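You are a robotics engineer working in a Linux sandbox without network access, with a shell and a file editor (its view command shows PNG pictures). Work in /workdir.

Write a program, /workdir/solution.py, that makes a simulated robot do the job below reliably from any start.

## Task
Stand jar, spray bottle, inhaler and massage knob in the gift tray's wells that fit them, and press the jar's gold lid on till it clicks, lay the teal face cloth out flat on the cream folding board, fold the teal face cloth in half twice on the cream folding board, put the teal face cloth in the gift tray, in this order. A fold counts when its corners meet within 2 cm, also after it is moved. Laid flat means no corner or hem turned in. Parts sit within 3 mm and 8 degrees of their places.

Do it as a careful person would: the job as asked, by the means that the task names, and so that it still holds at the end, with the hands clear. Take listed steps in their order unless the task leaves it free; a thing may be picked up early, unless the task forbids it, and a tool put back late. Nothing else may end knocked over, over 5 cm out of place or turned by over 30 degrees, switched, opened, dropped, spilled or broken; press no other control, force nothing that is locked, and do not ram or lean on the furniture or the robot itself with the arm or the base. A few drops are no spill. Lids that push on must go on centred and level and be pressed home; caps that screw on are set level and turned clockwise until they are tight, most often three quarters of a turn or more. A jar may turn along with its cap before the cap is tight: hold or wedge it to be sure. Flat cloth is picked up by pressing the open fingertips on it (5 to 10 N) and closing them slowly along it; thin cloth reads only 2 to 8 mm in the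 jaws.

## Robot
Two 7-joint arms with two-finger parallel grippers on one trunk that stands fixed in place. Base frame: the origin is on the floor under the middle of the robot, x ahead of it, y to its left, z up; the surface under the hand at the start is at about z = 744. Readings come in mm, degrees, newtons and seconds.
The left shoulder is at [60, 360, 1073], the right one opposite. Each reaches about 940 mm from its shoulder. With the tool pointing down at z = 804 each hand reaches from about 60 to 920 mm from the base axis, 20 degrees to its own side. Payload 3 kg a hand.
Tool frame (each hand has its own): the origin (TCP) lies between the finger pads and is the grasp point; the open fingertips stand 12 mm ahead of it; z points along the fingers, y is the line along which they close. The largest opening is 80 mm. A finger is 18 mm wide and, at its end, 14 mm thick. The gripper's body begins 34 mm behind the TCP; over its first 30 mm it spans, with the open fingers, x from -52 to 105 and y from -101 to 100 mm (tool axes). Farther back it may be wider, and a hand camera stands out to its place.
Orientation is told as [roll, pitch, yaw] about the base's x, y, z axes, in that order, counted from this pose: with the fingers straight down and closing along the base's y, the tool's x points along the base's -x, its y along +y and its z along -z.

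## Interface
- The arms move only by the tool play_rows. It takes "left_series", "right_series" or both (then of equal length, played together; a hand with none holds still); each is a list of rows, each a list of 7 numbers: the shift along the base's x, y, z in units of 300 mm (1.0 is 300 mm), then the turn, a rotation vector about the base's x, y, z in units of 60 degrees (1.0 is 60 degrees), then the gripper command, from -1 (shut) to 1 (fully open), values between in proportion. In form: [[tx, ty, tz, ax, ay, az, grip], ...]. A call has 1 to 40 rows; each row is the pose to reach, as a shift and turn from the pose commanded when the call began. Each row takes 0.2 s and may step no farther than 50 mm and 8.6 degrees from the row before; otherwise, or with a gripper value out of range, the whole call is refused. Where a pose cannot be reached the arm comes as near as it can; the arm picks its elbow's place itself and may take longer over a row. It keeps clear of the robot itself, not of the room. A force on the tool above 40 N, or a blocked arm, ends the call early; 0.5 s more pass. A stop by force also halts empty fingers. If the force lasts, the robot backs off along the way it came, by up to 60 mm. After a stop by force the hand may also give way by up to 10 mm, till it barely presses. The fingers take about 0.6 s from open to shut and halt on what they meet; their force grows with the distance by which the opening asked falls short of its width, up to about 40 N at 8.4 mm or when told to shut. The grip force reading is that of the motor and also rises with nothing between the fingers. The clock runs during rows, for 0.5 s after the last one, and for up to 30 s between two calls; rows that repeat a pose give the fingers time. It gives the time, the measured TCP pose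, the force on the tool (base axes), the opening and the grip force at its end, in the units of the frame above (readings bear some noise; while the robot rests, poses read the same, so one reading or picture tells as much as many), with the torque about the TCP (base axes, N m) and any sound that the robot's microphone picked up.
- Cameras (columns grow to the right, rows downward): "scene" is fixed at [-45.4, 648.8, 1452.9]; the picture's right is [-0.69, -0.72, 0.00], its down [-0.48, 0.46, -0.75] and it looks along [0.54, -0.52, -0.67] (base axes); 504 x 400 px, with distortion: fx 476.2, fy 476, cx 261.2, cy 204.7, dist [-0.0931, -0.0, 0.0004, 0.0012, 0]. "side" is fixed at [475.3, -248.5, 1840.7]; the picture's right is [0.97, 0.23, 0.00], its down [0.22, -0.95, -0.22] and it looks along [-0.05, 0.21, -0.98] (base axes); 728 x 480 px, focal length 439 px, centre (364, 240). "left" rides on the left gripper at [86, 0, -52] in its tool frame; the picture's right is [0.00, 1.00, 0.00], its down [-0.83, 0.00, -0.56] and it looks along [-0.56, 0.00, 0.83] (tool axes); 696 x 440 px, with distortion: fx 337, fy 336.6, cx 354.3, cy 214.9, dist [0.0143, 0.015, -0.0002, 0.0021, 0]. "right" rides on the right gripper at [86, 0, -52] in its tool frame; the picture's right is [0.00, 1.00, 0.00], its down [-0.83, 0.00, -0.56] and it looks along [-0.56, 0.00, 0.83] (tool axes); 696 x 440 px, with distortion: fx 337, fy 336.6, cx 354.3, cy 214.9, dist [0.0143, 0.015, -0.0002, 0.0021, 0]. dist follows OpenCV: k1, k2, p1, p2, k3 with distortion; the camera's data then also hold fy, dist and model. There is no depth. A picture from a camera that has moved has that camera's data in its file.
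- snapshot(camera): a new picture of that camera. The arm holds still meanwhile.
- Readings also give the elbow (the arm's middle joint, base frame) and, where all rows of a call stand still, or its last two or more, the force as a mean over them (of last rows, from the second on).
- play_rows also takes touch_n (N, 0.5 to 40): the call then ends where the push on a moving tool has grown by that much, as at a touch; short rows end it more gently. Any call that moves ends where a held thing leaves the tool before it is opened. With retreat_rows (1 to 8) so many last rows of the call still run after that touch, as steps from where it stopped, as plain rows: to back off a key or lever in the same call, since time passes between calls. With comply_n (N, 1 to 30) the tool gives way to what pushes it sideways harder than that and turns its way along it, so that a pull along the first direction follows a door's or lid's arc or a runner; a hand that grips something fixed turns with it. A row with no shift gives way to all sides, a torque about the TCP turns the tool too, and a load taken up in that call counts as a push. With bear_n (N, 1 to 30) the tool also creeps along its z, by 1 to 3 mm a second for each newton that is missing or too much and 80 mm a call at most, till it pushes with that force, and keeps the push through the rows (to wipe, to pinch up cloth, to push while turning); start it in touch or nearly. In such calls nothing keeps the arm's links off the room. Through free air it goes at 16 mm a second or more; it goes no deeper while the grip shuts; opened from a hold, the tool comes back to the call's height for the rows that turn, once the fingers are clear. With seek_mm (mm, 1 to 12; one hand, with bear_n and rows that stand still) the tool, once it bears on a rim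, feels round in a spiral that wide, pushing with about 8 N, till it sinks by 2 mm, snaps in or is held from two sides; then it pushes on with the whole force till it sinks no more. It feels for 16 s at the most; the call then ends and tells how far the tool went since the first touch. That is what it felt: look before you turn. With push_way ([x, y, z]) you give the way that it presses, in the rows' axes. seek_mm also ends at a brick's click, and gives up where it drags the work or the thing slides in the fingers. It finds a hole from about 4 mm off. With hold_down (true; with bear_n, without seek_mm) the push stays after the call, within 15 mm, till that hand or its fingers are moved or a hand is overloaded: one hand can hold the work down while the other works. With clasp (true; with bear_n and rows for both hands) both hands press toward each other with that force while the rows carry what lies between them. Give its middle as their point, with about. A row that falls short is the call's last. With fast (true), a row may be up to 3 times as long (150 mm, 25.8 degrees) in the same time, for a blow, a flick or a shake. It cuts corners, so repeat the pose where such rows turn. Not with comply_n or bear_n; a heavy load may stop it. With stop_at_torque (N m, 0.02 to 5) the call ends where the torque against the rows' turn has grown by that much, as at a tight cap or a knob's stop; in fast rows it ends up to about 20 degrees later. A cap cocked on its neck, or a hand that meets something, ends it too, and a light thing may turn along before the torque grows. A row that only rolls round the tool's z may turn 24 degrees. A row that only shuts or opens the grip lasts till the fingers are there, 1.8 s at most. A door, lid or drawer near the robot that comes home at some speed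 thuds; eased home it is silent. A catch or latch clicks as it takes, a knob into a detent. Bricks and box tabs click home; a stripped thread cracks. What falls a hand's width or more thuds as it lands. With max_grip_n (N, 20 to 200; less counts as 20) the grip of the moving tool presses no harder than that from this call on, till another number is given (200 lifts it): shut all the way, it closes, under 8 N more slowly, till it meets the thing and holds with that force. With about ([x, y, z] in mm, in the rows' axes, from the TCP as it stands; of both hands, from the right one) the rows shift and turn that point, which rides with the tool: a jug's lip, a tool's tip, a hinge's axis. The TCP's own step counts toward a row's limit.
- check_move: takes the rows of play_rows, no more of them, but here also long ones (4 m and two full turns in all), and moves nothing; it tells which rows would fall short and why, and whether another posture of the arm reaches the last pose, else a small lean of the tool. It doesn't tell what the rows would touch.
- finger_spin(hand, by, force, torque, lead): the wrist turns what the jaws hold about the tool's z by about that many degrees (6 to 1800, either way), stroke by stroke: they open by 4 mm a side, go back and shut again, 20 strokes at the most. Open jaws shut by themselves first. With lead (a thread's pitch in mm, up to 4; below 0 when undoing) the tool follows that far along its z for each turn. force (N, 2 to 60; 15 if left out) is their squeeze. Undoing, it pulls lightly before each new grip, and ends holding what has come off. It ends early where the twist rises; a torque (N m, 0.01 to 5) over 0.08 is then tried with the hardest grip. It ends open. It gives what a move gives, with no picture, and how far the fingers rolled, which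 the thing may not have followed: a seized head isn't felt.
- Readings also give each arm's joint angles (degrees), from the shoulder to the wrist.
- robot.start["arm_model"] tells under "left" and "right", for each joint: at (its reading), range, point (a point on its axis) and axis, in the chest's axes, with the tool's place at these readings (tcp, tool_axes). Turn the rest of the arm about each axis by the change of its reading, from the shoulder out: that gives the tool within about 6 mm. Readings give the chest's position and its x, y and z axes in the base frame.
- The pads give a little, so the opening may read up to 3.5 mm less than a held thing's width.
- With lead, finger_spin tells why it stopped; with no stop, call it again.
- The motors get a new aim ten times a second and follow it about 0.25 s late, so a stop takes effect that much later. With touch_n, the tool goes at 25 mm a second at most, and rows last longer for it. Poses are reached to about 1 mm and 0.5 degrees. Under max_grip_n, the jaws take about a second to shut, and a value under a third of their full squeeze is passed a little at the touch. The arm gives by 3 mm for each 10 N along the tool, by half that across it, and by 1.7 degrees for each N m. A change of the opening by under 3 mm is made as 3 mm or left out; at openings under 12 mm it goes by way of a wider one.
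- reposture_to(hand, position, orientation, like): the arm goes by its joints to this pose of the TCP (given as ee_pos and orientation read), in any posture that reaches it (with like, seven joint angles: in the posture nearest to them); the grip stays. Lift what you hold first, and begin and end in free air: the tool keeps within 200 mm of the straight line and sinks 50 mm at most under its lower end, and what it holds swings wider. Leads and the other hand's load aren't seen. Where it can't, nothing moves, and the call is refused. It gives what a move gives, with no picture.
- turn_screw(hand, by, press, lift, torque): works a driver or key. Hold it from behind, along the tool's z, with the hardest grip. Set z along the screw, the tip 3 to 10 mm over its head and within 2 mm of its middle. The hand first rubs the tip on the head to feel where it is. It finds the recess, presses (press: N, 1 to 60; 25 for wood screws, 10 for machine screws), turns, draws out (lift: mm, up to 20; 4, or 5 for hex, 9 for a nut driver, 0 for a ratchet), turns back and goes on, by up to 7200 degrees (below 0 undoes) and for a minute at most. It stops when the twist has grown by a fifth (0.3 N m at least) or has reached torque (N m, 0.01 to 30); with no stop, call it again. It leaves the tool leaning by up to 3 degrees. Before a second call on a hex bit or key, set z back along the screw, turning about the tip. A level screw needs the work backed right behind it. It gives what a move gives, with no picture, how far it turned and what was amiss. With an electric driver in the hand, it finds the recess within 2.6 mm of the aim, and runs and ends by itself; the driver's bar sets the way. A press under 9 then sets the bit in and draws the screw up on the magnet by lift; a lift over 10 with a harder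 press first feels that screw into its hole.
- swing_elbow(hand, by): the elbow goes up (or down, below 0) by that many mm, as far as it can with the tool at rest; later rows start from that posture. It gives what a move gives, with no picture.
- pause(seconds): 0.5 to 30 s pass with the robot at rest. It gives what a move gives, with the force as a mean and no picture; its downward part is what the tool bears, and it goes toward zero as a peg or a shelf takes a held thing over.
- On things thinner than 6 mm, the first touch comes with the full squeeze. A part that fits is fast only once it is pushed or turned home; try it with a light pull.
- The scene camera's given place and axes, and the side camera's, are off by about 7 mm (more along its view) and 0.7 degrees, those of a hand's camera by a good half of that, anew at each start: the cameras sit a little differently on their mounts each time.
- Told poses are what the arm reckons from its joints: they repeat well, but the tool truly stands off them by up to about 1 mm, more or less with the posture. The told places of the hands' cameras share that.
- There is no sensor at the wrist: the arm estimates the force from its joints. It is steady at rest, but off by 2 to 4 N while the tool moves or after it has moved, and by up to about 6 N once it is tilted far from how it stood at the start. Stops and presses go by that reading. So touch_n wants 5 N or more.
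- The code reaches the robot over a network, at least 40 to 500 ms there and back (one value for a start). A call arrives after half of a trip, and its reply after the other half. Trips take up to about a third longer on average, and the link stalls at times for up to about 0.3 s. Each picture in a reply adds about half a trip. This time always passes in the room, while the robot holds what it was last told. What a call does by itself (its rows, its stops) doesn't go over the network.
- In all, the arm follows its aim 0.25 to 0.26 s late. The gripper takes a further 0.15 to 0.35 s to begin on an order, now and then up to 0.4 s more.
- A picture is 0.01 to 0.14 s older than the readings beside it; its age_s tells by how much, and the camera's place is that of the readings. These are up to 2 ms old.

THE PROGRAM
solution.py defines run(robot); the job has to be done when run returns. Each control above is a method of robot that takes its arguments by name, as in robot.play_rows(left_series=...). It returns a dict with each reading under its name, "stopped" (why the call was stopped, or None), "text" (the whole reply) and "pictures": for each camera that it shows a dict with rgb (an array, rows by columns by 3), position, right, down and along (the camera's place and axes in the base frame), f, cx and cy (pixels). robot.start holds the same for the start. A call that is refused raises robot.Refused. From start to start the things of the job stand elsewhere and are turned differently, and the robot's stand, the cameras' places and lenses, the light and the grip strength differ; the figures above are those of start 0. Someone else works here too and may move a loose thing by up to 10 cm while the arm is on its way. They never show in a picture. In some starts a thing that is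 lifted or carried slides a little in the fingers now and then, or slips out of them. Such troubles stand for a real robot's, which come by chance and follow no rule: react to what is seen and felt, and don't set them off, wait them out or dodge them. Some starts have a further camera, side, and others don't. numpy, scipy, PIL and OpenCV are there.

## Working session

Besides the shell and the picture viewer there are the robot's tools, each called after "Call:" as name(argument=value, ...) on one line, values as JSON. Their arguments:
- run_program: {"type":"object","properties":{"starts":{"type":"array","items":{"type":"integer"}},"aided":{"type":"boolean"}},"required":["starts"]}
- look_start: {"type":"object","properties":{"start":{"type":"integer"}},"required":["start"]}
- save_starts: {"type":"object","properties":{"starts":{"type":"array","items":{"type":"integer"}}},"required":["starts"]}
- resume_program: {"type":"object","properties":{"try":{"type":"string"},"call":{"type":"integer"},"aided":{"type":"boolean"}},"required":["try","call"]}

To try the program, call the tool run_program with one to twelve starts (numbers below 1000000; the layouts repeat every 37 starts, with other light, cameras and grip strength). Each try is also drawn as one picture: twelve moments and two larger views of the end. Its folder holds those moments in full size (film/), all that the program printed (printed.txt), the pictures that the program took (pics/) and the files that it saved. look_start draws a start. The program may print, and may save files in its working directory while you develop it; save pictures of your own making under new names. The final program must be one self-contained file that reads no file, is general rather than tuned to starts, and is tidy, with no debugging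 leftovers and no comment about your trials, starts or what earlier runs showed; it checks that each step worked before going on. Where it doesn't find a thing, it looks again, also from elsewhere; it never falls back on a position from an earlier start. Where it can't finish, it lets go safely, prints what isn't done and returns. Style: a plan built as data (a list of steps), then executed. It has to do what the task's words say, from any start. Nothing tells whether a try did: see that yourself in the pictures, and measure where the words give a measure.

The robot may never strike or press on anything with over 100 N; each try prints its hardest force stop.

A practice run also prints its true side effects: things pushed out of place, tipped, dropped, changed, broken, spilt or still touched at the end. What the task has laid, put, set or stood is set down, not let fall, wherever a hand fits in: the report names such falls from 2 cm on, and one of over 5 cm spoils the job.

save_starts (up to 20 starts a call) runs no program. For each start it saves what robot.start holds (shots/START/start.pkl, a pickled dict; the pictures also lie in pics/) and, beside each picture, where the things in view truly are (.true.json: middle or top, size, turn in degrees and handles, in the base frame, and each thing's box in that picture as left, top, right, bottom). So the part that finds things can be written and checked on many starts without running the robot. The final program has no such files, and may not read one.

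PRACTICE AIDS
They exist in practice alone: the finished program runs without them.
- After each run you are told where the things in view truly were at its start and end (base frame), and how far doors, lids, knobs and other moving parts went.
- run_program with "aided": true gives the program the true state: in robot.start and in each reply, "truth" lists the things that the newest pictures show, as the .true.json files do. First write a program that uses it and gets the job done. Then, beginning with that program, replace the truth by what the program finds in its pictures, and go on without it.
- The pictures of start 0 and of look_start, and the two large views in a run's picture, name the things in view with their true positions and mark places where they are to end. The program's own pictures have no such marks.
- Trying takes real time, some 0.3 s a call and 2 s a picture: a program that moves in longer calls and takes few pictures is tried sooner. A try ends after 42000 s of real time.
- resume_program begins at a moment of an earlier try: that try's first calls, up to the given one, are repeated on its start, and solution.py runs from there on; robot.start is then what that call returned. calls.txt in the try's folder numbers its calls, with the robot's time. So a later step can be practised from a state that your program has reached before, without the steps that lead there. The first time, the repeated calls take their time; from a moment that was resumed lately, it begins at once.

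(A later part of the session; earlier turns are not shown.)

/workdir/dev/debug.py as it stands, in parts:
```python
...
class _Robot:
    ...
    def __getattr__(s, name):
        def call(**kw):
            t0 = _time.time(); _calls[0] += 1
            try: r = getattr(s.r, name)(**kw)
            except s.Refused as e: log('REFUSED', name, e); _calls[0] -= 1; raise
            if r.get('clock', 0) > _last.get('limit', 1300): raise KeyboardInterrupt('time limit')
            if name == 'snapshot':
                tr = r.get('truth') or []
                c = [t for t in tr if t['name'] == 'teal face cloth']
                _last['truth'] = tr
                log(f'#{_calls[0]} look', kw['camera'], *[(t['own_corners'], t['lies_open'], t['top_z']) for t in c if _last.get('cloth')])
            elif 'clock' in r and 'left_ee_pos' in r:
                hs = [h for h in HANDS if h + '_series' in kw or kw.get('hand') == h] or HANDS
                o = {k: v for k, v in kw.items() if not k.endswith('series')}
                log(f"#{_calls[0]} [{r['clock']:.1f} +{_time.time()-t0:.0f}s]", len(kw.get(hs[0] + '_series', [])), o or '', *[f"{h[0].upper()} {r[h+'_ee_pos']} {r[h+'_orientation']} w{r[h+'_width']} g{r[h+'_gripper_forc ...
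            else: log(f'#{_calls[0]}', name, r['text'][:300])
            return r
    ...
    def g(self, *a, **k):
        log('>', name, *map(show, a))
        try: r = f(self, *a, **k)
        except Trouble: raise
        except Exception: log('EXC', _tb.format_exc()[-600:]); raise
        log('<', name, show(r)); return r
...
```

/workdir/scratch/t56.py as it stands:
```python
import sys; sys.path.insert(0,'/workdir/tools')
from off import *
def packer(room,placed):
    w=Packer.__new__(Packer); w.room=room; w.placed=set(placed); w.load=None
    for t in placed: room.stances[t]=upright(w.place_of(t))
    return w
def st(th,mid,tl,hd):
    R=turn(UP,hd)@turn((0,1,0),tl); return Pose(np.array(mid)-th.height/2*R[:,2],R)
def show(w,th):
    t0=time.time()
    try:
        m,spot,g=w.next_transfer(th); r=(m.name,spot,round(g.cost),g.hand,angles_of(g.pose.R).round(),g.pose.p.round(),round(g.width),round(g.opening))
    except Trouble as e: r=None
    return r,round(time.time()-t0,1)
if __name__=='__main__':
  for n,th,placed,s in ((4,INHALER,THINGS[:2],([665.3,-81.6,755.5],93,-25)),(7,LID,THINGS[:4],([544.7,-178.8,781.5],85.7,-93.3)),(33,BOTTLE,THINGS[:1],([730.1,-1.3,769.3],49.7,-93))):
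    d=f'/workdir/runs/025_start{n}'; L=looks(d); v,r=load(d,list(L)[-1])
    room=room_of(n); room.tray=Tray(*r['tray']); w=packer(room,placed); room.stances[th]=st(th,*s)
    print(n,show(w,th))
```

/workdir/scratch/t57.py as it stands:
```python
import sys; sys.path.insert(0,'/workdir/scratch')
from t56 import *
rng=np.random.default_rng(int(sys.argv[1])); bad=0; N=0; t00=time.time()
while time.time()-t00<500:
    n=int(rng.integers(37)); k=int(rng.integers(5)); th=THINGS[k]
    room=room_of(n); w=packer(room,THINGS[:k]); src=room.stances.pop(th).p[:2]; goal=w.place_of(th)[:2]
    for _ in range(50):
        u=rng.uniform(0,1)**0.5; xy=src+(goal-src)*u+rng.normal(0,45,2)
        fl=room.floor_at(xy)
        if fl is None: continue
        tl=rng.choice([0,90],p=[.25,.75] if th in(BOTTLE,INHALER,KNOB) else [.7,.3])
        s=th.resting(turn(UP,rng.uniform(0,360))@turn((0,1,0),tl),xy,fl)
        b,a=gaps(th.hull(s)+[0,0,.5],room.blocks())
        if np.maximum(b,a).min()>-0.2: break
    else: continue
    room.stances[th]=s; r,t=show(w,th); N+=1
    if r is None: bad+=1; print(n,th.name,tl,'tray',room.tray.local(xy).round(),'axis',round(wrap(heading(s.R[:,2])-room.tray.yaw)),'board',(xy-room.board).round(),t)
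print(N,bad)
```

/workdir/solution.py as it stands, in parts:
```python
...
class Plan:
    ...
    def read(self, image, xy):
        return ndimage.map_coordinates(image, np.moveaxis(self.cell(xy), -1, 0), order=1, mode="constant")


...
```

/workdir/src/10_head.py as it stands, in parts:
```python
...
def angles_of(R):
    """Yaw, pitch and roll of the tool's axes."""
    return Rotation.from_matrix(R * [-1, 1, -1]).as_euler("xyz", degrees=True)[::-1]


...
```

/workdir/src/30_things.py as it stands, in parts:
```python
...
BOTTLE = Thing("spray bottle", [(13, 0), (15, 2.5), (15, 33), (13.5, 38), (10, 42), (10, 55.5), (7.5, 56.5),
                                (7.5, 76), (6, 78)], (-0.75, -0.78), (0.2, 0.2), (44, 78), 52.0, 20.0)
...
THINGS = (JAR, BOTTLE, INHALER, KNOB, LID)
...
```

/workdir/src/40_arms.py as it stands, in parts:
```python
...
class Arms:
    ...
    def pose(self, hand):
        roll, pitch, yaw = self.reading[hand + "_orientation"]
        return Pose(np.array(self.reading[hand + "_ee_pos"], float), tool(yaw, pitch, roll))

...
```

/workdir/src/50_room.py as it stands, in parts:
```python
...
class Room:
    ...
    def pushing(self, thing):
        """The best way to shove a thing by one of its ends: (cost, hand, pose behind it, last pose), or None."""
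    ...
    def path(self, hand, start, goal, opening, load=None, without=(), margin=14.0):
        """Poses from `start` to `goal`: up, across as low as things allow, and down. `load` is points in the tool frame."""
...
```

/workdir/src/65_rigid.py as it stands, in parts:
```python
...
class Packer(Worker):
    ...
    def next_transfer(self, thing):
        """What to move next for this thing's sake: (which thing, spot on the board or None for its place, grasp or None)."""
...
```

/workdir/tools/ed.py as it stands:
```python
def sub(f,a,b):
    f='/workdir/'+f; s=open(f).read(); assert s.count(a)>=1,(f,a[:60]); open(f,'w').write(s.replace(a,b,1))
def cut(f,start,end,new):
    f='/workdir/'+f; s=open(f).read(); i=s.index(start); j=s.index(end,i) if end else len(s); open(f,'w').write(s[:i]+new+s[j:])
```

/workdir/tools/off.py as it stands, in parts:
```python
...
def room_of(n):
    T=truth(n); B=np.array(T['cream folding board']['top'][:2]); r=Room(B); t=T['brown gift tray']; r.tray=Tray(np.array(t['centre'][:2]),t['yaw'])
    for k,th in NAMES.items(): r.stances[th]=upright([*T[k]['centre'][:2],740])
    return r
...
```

```bash
cd /workdir; python - <<'E'
import sys; sys.path.insert(0,'tools')
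from ed import *
cut('scratch/t56.py','    try:\n        m,spot','    return r,round','''    m,spot,g=w.next_transfer(th)
    if g is None:
        p=w.room.pushing(th); r=p and ('push',round(p[0]),p[1],p[2].p.round(),angles_of(p[2].R).round(),p[3].p.round())
    else: r=(m.name,spot,round(g.cost),g.hand,angles_of(g.pose.R).round(),g.pose.p.round(),round(g.width),round(g.opening))
''')
sub('scratch/t57.py',"if r is None: bad+=1; print(","if r is None or r[0]=='push': bad+=r is None; print(r,")
sub('scratch/t57.py',"<500","<300")
E
cat > scratch/t72.py <<'E'
import sys; sys.path.insert(0,'/workdir/scratch')
from t56 import *
room=room_of(21); w=packer(room,THINGS[:1]); room.stances[BOTTLE]=st(BOTTLE,(684,585,752),93,91); print(room.board,room.wall,show(w,BOTTLE)); print(room.pushing(BOTTLE))
E
python scratch/t72.py; (python scratch/t57.py 1 > scratch/o1.txt 2>&1 &) ; python scratch/t57.py 2 > scratch/o2.txt 2>&1; sleep 15; cat scratch/o1.txt scratch/o2.txt | cut -c1-230
```

```text
[522. 225.] 750.0 (('push', 165, 'left', array([684., 646., 757.]), array([0., 0., 0.]), array([684., 573., 757.])), 4.5)
(np.float64(165.04525998362598), 'left', Pose(p=array([683.59, 646.26, 757.  ]), R=array([[-1.,  0., -0.],
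       [-0.,  1., -0.],
       [-0.,  0., -1.]])), Pose(p=array([683.59, 573.36, 757.  ]), R=array([[-1.,  0., -0.],
       [-0.,  1., -0.],
       [-0.,  0., -1.]])))
None 16 inhaler 90 tray [-126.  150.] axis 81 board [ 207. -201.] 3.4
None 1 massage knob 90 tray [-340.  192.] axis -179 board [164.  20.] 2.0
None 33 inhaler 90 tray [-101.  165.] axis 3 board [ 201. -241.] 1.8
('push', 125, 'left', array([ 586., -190.,  761.]), array([-60.,   0.,   0.]), array([ 524., -155.,  761.])) 36 inhaler 90 tray [-139.   37.] axis -64 board [  14. -203.] 3.5
('push', 549, 'left', array([693.,  13., 757.]), array([0., 0., 0.]), array([614.,  13., 757.])) 21 gold lid 0 tray [-130.   66.] axis 98 board [ 127. -212.] 4.3
None 21 massage knob 90 tray [ -4. 180.] axis 108 board [ 223. -353.] 2.7
None 31 spray bottle 90 tray [-17. 194.] axis 7 board [ 220. -299.] 2.1
None 25 gold lid 0 tray [72. 34.] axis -89 board [ -31. -269.] 5.3
None 1 gold lid 0 tray [-297.  168.] axis 91 board [140. -22.] 1.6
None 5 massage knob 90 tray [-347.  158.] axis 13 board [178. -19.] 1.8
('push', 266, 'left', array([740., 193., 761.]), array([0., 0., 0.]), array([703., 130., 761.])) 15 spray bottle 90 tray [375. -39.] axis 22 board [154.  12.] 2.1
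None 23 spray bottle 90 tray [-355.  181.] axis 162 board [201.  51.] 2.5
None 33 gold lid 90 tray [-129.  116.] axis 80 board [ 152. -212.] 3.0
277 10
None 8 gold lid 0 tray [-61.  37.] axis 99 board [  17. -278.] 7.9
None 21 massage knob 90 tray [ 22. 188.] axis 10 board [ 227. -380.] 4.3
None 1 massage knob 90 tray [-236.  198.] axis -166 board [169. -84.] 2.3
None 6 inhaler 90 tray [ -5. 105.] axis 19 board [  45. -306.] 3.8
None 21 inhaler 90 tray [-102.  166.] axis 163 board [ 223. -254.] 3.6
None 22 gold lid 0 tray [-356.  206.] axis 87 board [228.  53.] 2.9
None 33 jar 90 tray [-136.  100.] axis 77 board [ 136. -205.] 2.7
222 7
```

```bash
cd /workdir; cat src/70_fold.py
```

```text
# ---------------------------------------------------------------- spreading, folding and stowing the cloth

ROUNDS = 20
MEETING = 16.0      # the farthest that the tips of a good fold are seen to lie apart
HALF, QUARTER = (156, 302), (158, 158)      # the sides of the folded cloth

FIRST_SKEW = 10.0   # the first fold is made askew, since the second one leaves its outer layer short

# A pinch: the jaws' opening; how far inside the edge its middle lies; the roll that brings the outer finger down
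# beside the layers; how far it draws the cloth toward the edge; how far beyond the TCP the edge falls when let go;
# and the least width that the jaws read with all layers in them.
Bite = namedtuple("Bite", "opening depth roll drag lead least")
RIDGE = Bite(CLOTH_BITE, 0, 0, 0, 0, 2)
ONE_LAYER = Bite(CLOTH_BITE, 16, 4, 12, 32, 2)
CORNER_TIP = Bite(32.0, 12, 5, 10, 23, 2)
TWO_LAYERS = Bite(CLOTH_BITE, 16, 8, 15, 31, 6.4)
FOUR_LAYERS = Bite(56.0, 24, 12, 0, 43, 10.2)

Handling = namedtuple("Handling", "cost pinches bite paths")     # each path begins with the pose of its pinch


def has_sides(box, sides):
    return bool((np.abs(np.linalg.norm(box[1:3] - box[:2], axis=1) - sides) < 20).all())


def best(plans, good_enough=45):
    """The first of these plans that is good enough, else the best."""
    found = []
    for plan in plans:
        found.append(plan)
        if plan.cost < good_enough:
            break
    return min(found, key=first)


class Folder(Packer):
    """Handles the cloth: each move is planned from a fresh picture, and judged by the next."""

    def __init__(self, robot):
        super().__init__(robot)
        self.cloth = None
        self.misses = []
        self.side = None        # where the second fold leaves the corners: 1 at the left, -1 at the right

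    def see_cloth(self, near=None):
        """Look straight down on the whole cloth."""
        room = self.room
        if near is None:
            near = np.mean([block[:2] for block in room.cloth], 0) if room.cloth else room.board
        for _ in range(3):
            cloth = self.note_cloth(self.view_of(at_height(near, BOARD_Z), 450)) \
                or self.search(self.note_cloth, near - room.board, "face cloth")
            aside, near = dist(cloth.middle, near), cloth.middle
            if aside < (90 if cloth.whole else 10):
                break
        self.cloth = cloth
        return cloth

    def misgiving(self, pinch):
        return sum(60 for place in self.misses if dist(place, pinch.edge) < 20)

    def handling(self, pinches, ways, bite=ONE_LAYER):
        """The best way for hands to make these pinches and pass these (point, turn about the vertical)."""
        options = {hand: [] for hand in pinches}
        for hand, pinch in pinches.items():
            for yaw, (cost, pose) in {yaw: (cost, pose) for cost, yaw, pose in self.room.pinching(hand, pinch, bite)[::-1]}.items():
                if all(max(abs(yaw), abs(yaw + change)) <= MOST_YAW for _, change in ways[hand]):
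                    costs, poses = zip(*(self.room.reaching(hand, point, yaw + change) for point, change in ways[hand]))
                    options[hand].append((cost + self.misgiving(pinch) + max(costs), [pose, *poses]))
        found = [Handling(math.inf, pinches, bite, None)]
        for choice in itertools.product(*options.values()):
            paths = {hand: path for hand, (_, path) in zip(options, choice)}
            gap = min(hands_apart(dict(zip(paths, poses)), bite.opening) for poses in zip(*paths.values())) if len(paths) > 1 else 99
            if gap > 18:
                found.append(Handling(sum(map(first, choice)) + max(45 - gap, 0), pinches, bite, paths))
        return min(found, key=first)

    def pinch(self, plan):
        """Take hold of the cloth. Returns whether all hands of the plan have it."""
        arms, poses = self.arms, {}
        if len(plan.paths) == 1:
            self.park(OTHER[next(iter(plan.paths))])
        for hand in sorted(plan.paths, key=lambda hand: -dist(arms.pose(hand).p, PARK[hand].p)):
            edge, inward = plan.pinches[hand]
            if self.follow(hand, shifted(plan.paths[hand][0], 90 * UP), plan.bite.opening):
                self.misses += 4 * [edge]
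                return False
            close = sight_cloth(arms.look(hand), edge - 70, edge + 70, 400)
            found = close and (edge if plan.bite is RIDGE and close.covers(edge[None]) else close.pinch_near(edge).edge)
            log('pinch error', close and found - edge) #DBG
            if close is None or dist(found, edge) > 16:
                self.misses.append(edge)
                return False
            poses[hand] = shifted(plan.paths[hand][0], at_height(inward * ((found - edge) @ inward), 0))
        arms.move({hand: [shifted(pose, 22 * UP)] for hand, pose in poses.items()})
        for hand, pose in poses.items():
            arms.go(hand, shifted(pose, -6 * UP), touch_n=5)
        for shares in ((1, 1, 1, 0.7, 0.4, 0, 0), (0, 0), (0, 0)):
            if not arms.play({hand: [(arms.pose(hand), plan.bite.opening * share) for share in shares] for hand in poses}, bear_n=6):
                break
        missed = [plan.pinches[hand].edge for hand in poses if arms.width(hand) < plan.bite.least]
        if missed:
            self.misses += missed
            arms.move({hand: [shifted(arms.pose(hand), 10 * UP)] for hand in poses})
            self.release(poses, plan.bite.opening)
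        return not missed

    def release(self, hands, opening):
        arms = self.arms
        arms.play({hand: [(arms.pose(hand), opening)] for hand in hands})
        arms.move({hand: [shifted(arms.pose(hand), 90 * UP)] for hand in hands}, step=30.0)

    def handle(self, plan, halt=None, step=30.0):
        """Pinch, carry and let go as planned, resting at the pose `halt`. Returns whether all went through."""
        arms = self.arms
        if plan.cost == math.inf:
            raise Trouble("the hands find no way to take the face cloth")
        if not self.pinch(plan):
            return False
        stop = None
        if halt:
            stop = arms.move({hand: path[1:halt + 1] for hand, path in plan.paths.items()}, step=step)
            if not stop:
                arms.play({hand: [(path[halt], 0.0)] * 5 for hand, path in plan.paths.items()})
        if not stop:
            stop = arms.move({hand: path[(halt or 0) + 1:] for hand, path in plan.paths.items()}, step=step)
        if stop and any(arms.width(hand) > 2 for hand in plan.paths):
            arms.move({hand: [shifted(arms.pose(hand), 30 * UP), shifted(path[-1], 70 * UP), shifted(path[-1], 15 * UP)]
                       for hand, path in plan.paths.items()}, step=step)
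        self.release(plan.paths, plan.bite.opening)
        self.misses.clear()
        return not stop

    # Spreading. Hung from any point, the cloth trails a corner; hung from a corner, the opposite one; hung from a
    # corner and from a point beside the opposite one, two neighbouring corners; and hung from these it is flat.

    def flat_middle(self):
        return self.room.board + (-22, np.clip((170 - self.room.board[1]) / 4, -22, 22))

    def lay_flat(self):
        moves = ((self.sheet_plans, self.flat_middle()), (self.triangle_plans, self.room.board + (-60, 30)),
                 (self.trail_plans, self.room.board + (-60, 50)))
        near, history = None, []
        for _ in range(ROUNDS):
            cloth = self.see_cloth(near)
            tips = cloth.square()
            if tips is not None and (np.abs(tips - self.room.board) < BOARD_HALF).all():
                cost, self.side = min(self.foldings(tips))
                if cost < math.inf:
                    return True
            for plans, place in moves:
                plan = None if history[-3:] == [plans] * 3 else min(plans(cloth), key=first, default=None)
                if plan and plan.cost < 650:
                    history.append(plans)
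                    near = place if self.handle(plan, halt=3) else None
                    break
            else:
                history.clear()
        raise Trouble("the face cloth did not come to lie flat")

    def drape(self, pinches, span, depth, end):
        """Lift the cloth with both hands `span` apart, and draw it from the table's near edge up to `end`."""
        line = pinches["left"].edge - pinches["right"].edge
        change, start = wrap(90 - heading(line)), self.room.low[0] - 10
        middle = (pinches["left"].edge + pinches["right"].edge) / 2
        ways = {}
        for hand, (edge, inward) in pinches.items():
            y = end[1] + SIDE[hand] * span / 2
            halfway = (middle + (start, end[1])) / 2 + SIDE[hand] * np.linalg.norm(line) / 2 * direction(90 - change / 2)
            ways[hand] = [(at_height(edge + 15 * inward, BOARD_Z + 80), 0), (at_height(halfway, BOARD_Z + 0.8 * depth), change / 2)]
            ways[hand] += [(np.array([x, y, BOARD_Z + height]), change) for x, height in (
                (start, depth + 30), (start + 100, depth - 35), (max(end[0] - 90, start + 150), 85), (end[0], 26))]
        return self.handling(pinches, ways)

    def sheet_plans(self, cloth):
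        """Take a corner, and the one at the other end of its hem."""
        for corner, hem in itertools.product(cloth.corners, (0, 1)):
            along, inward = corner.hems[hem], corner.hems[1 - hem]
            ends = [(50 * (other_hem != hem) + 50 * (other.hems[1 - other_hem] @ inward < 0.3), other.tip, other.pinch(other_hem))
                    for other in cloth.corners for other_hem in (0, 1) if -other.hems[other_hem] @ unit(other.tip - corner.tip) > 0.8]
            ends += [(120, bulge.edge, bulge) for bulge in cloth.bulges()[:3] if unit(bulge.edge - corner.tip) @ along > 0.96]
            for doubt, tip, pinch in ends:
                length, line = dist(tip, corner.tip), unit(tip - corner.tip)
                doubt += CLOTH_SIDE - length + 2 * max(55 - cloth.hem_run(corner, 1 - hem), 0)
                if line @ along > 0.8 and 0.72 < length / CLOTH_SIDE < 1.04 and abs(line[1]) > 0.35 and doubt < 220:
                    pinches = dict(zip(HANDS, sorted((corner.pinch(hem), pinch), key=lambda p: -p.edge[1])))
                    plan = self.drape(pinches, CLOTH_SIDE - 2 * CORNER_INSET - 10, CLOTH_SIDE - 20,
                                      self.flat_middle() + (CLOTH_SIDE / 2 - ONE_LAYER.lead, 0))
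                    yield plan._replace(cost=plan.cost + doubt)

    def triangle_plans(self, cloth):
        """Take one end of a long-drawn cloth, and its edge beside the other end."""
        left, right = sorted(cloth.ends(), key=lambda pinch: -pinch.edge[1])
        if dist(left.edge, right.edge) < 1.12 * CLOTH_SIDE or unit(left.edge - right.edge)[1] < 0.35:
            return
        for hand, end, other in (("right", right, left), ("left", left, right)):
            places = [(200, end.edge + 80 * spin(angle) @ unit(other.edge - end.edge)) for angle in (-40, 40)]
            for corner, hem in itertools.product(cloth.corners, (0, 1)):
                run = min(cloth.hem_run(corner, hem) - 15, 100)
                if dist(corner.tip, end.edge) < 45 and run >= 45:
                    places.append((2 * (100 - run), corner.tip + run * corner.hems[hem]))
            for doubt, place in places:
                beside = cloth.pinch_near(place)
                span = max(dist(other.edge, beside.edge) - 25, CLOTH_SIDE)
                end = self.room.board + (60, span / 2 - 90) - np.clip((self.room.board[1] - 75) / 150, 0, 1) * np.array([45, 55])
                plan = self.drape({hand: beside, OTHER[hand]: other}, span, 250, end)
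                yield plan._replace(cost=plan.cost + doubt + 50 * (hand == "left"))

    def trail_plans(self, cloth):
        """Take a corner, a bulge or any of the cloth, and draw it out from the board's near right to its far left."""
        start, way = self.room.board + (-175, -140), direction(62)
        holds = [(0, Pinch(corner.tip + 4 * corner.hems.sum(0), unit(corner.hems.sum(0))), ONE_LAYER) for corner in cloth.corners]
        holds += [(100 + 15 * rank, pinch, ONE_LAYER) for rank, pinch in enumerate(cloth.bulges()[:5])]
        holds += [(300, Pinch(cloth.middle + 30 * way, -way), RIDGE) for way in ring(8)]
        for (penalty, pinch, bite), hand, share in itertools.product(holds, HANDS, (1.0, 0.7)):
            if share < 1 and plan.cost < math.inf:
                continue
            for extra, change in ((0, wrap(heading(-way) - heading(pinch.inward))), (30, wrap(heading(way) - heading(pinch.inward), 180))):
                ways = [(at_height(pinch.edge + 20 * pinch.inward, BOARD_Z + 90), 0),
                        (at_height(0.7 * pinch.edge + 0.3 * start, BOARD_Z + 390), change / 2)]
                ways += [(at_height(start + share * along * way, BOARD_Z + height), change)
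                         for along, height in ((0, 430), (20, 370), (130, 345), (270, 255), (370, 130), (415, 34))]
                plan = self.handling({hand: pinch}, {hand: ways}, bite)
                yield plan._replace(cost=plan.cost + penalty + extra + 400 * (1 - share))
            if plan.cost < 40 and hand == HANDS[0] and share == 1:
                return

    # Folding and stowing.

    def turn_over(self, pinches, targets, bite, height):
        """Bring pinched edges over onto their targets, letting go at that height."""
        ways = {}
        for hand, (edge, inward) in pinches.items():
            start, end = edge + 16 * inward, targets[hand] - (bite.drag + bite.lead) * unit(targets[hand] - edge)
            ways[hand] = [(at_height(start + share * (end - start), BOARD_Z + up), 0)
                          for share, up in ((0.1, 65), (0.35, 105), (0.65, 105), (0.92, height + 30), (1, height))]
        return self.handling(pinches, ways, bite)

    def first_fold(self, tips, side):
        """Both hands bring the near corners onto the far ones. The second fold is to go to that side."""
        pinches, targets = {}, {}
        for hand, (near, far, other) in zip(HANDS, (tips[[3, 2, 0]], tips[[0, 1, 3]])):
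            inset = CORNER_INSET * unit(other - near)
            pinches[hand] = Pinch(near + inset, unit(far - near))
            targets[hand] = far + inset + side * FIRST_SKEW * unit(tips[2] - tips[1])
        return self.turn_over(pinches, targets, CORNER_TIP, 28)

    def second_folds(self, box, side):
        """One hand brings a short edge onto the one at that side, holding it near its two corners."""
        ahead = unit(box[1] - box[0])
        for inset, hand in itertools.product((45, 60, 30, 80, 100), HANDS):
            edge, target = (box[1:3] - inset * ahead)[::side]
            plan = self.turn_over({hand: Pinch(edge, unit(target - edge))}, {hand: target + 4 * ahead}, TWO_LAYERS, 36)
            yield plan._replace(cost=plan.cost + 2 * abs(inset - 45))

    def towing(self, hand, pinch, ways):
        """The best way to pass these (point, turn about the vertical, roll) at the slant of the pinch, lest the layers shear."""
        found, blocks = [Handling(math.inf, {hand: pinch}, FOUR_LAYERS, None)], self.room.hard_blocks()
        for cost, yaw, pose in self.room.pinching(hand, pinch, FOUR_LAYERS):
            if all(abs(yaw + change) <= MOST_YAW for _, change, _ in ways):
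                poses = [Pose(point, turn(UP, change) @ turn(at_height(across(pinch.inward), 0), roll) @ pose.R) for point, change, roll in ways]
                cost += self.misgiving(pinch) + max(self.room.crowding(hand, pose, CLOTH_BITE, blocks) for pose in poses)
                found.append(found[0]._replace(cost=cost, paths={hand: [pose, *poses]}))
        return min(found, key=first)

    def stowings(self, box, side):
        """One hand takes the folded cloth by its last fold and tows it in over the tray's rim, which draws each layer taut."""
        tray, spine = self.room.tray, (box[:2] if side > 0 else box[2:]).mean(0)
        middle, inward = tray.point(COMPARTMENT), unit(box.mean(0) - spine)
        end = dist(spine, box.mean(0)) - FOUR_LAYERS.lead
        entry, *others = sorted((direction(tray.yaw + angle) for angle in (0, 180, 90)), key=lambda way: way[1])
        courses = [(0, entry, 260), (25, entry, 190), *((150, way, 130) for way in (entry, *others))]
        for (penalty, way, run_up), ease, off_middle in itertools.product(courses, (0, 10), (0, 18, -18)):
            change, shift = wrap(heading(way) - heading(-inward)), off_middle * unit(box[1] - box[0])
            ways = [(at_height(spine + shift + along * inward, BOARD_Z + height), 0, 0) for along, height in ((45, 100), (70, 215))]
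            ways += [(at_height(middle + spin(change) @ shift + along * way, TRAY_FLOOR_Z + height), change, roll) for along, height, roll in (
                (-run_up, 215, 0), (-run_up, 178, 0), (-0.62 * run_up, 122, 0), (-0.33 * run_up, 85, 4),
                (end - 24, 62 + ease / 2, 12), (end - ease / 2, 36 + ease, 12 + ease / 2))]
            for hand in self.nearest_hands((spine + middle) / 2):
                plan = self.towing(hand, Pinch(spine + shift, inward), ways)
                yield plan._replace(cost=plan.cost + penalty + 2 * ease + abs(off_middle))

    def foldings(self, tips):
        """For each side to which the second fold may go, what the folding and stowing of a flat cloth would cost."""
        half = np.array([tips[:2].mean(0), tips[1], tips[2], tips[2:].mean(0)]) - 10 * unit(tips[1] - tips[0])
        for side in (-1, 1):
            quarter = (half + half[[3, 2, 2, 3] if side > 0 else [0, 1, 1, 0]]) / 2 - 10 * side * unit(tips[2] - tips[1])
            costs = [self.first_fold(tips, side).cost, best(self.second_folds(half, side)).cost, best(self.stowings(quarter, side)).cost]
            yield sum(costs), side

    def corners_meet(self, box, corner, allowance=0.0):
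        """Look straight down on a corner of the folded cloth: do the tips of its layers lie together?"""
        tip = at_height(box[corner], BOARD_Z + 14)
        spread = corner_spread(self.view_of(tip, 210, self.nearest_hands(tip)), box, corner, tip[2])
        log('close look', round(spread, 1)) #DBG
        return spread < min(MEETING + allowance + self.setbacks / 2, 20)

    def see_box(self, near, ahead=(1, 0)):
        box = self.see_cloth(near).box(ahead)
        log('box', *box, dist(box[0], box[1]), dist(box[1], box[2]), self.cloth.area) #DBG
        return box

    def fold_once(self):
        tips = self.cloth.square()
        self.handle(self.first_fold(tips, self.side), step=24.0)
        box = self.see_box(tips[1:3].mean(0) - (70, 0))
        return has_sides(box, HALF) and self.corners_meet(box, 1, 3) and self.corners_meet(box, 2, 3)

    def fold_again(self):
        box = self.cloth.box((1, 0))
        for _ in range(3):
            done = self.handle(best(self.second_folds(box, self.side)), step=24.0)
            box = self.see_box(box.mean(0) + (0, done * self.side * CLOTH_SIDE / 4))
            if done or not has_sides(box, HALF):
                break
        return has_sides(box, QUARTER) and self.corners_meet(box, 1 + (self.side > 0))

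    def stow(self):
        box = self.cloth.box((1, 0))
        self.see_tray()
        for _ in range(3):
            plan = best(self.stowings(box, self.side))
            if self.handle(plan, halt=4, step=24.0):
                break
            box = self.see_box(box.mean(0))
            if not has_sides(box, QUARTER):
                return False
        self.see_tray()
        tray, (path,) = self.room.tray, plan.paths.values()
        box = self.see_box(tray.point(COMPARTMENT), spin(angles_of(path[-1].R)[0] - angles_of(path[0].R)[0]) @ (box[1] - box[0]))
        inside = (np.abs(tray.local(self.cloth.outline) - COMPARTMENT) < COMPARTMENT_HALF + 8).all()
        log('inside', inside, np.abs(tray.local(self.cloth.outline) - COMPARTMENT).max(0)) #DBG
        return inside and has_sides(box, QUARTER) and self.corners_meet(box, 1 + (self.side > 0), 2)
```

```bash
cd /workdir; grep -n "def follow\|wedged\|toward_rim\|for _ in range(2))" src/30_things.py src/65_rigid.py | cut -c1-140; sed -i "s/_last.get('limit', 1300)/_last.get('limit', 1400)/" dev/debug.py; cat tools/build.sh; tools/build.sh; python -c "
import ast;ast.parse(open('solution.py').read());print('ok')"; python -m pyflakes solution.py 2>/dev/null | head; pgrep -af t57 | head -2
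```

```text
src/30_things.py:181:    def follow(self, view, stance, swings):
src/65_rigid.py:18:            if any(self.at_place(thing) and self.accept(thing) for _ in range(2)):
src/65_rigid.py:176:            toward_rim = (felt.R - seen.R)[:, 2].round(2)       # the foot swings to the side on which it was held up
src/65_rigid.py:177:            offsets.sort(key=lambda offset: offset @ toward_rim * (-1 if thing is LID else 1))
src/65_rigid.py:278:        wedged = thing is JAR and (around[seen][:, 0] < -0.3).sum() > 2     # its green side lies over the well's rim
src/65_rigid.py:279:        log('home', thing.name, stance.p - place, round(edges, 2), round(tinted, 2), wedged) #DBG
src/65_rigid.py:280:        return edges > 0.7 and tinted > 0.4 and dist(stance.p, place) < 4.5 and not wedged
#!/bin/bash
# build.sh final | build.sh [extra files]
cd /workdir
if [ "$1" = final ]; then cat src/*.py | grep -v '#DBG$' > solution.py; else cat src/*.py dev/debug.py "$@" > solution.py; fi
python3 -c "import ast;ast.parse(open('/workdir/solution.py').read())" && python3 -c "
import sys;sys.path.insert(0,'/workdir');import solution" && wc -l solution.py
python3 -m pyflakes solution.py 2>/dev/null | head
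2305 solution.py
ok
```

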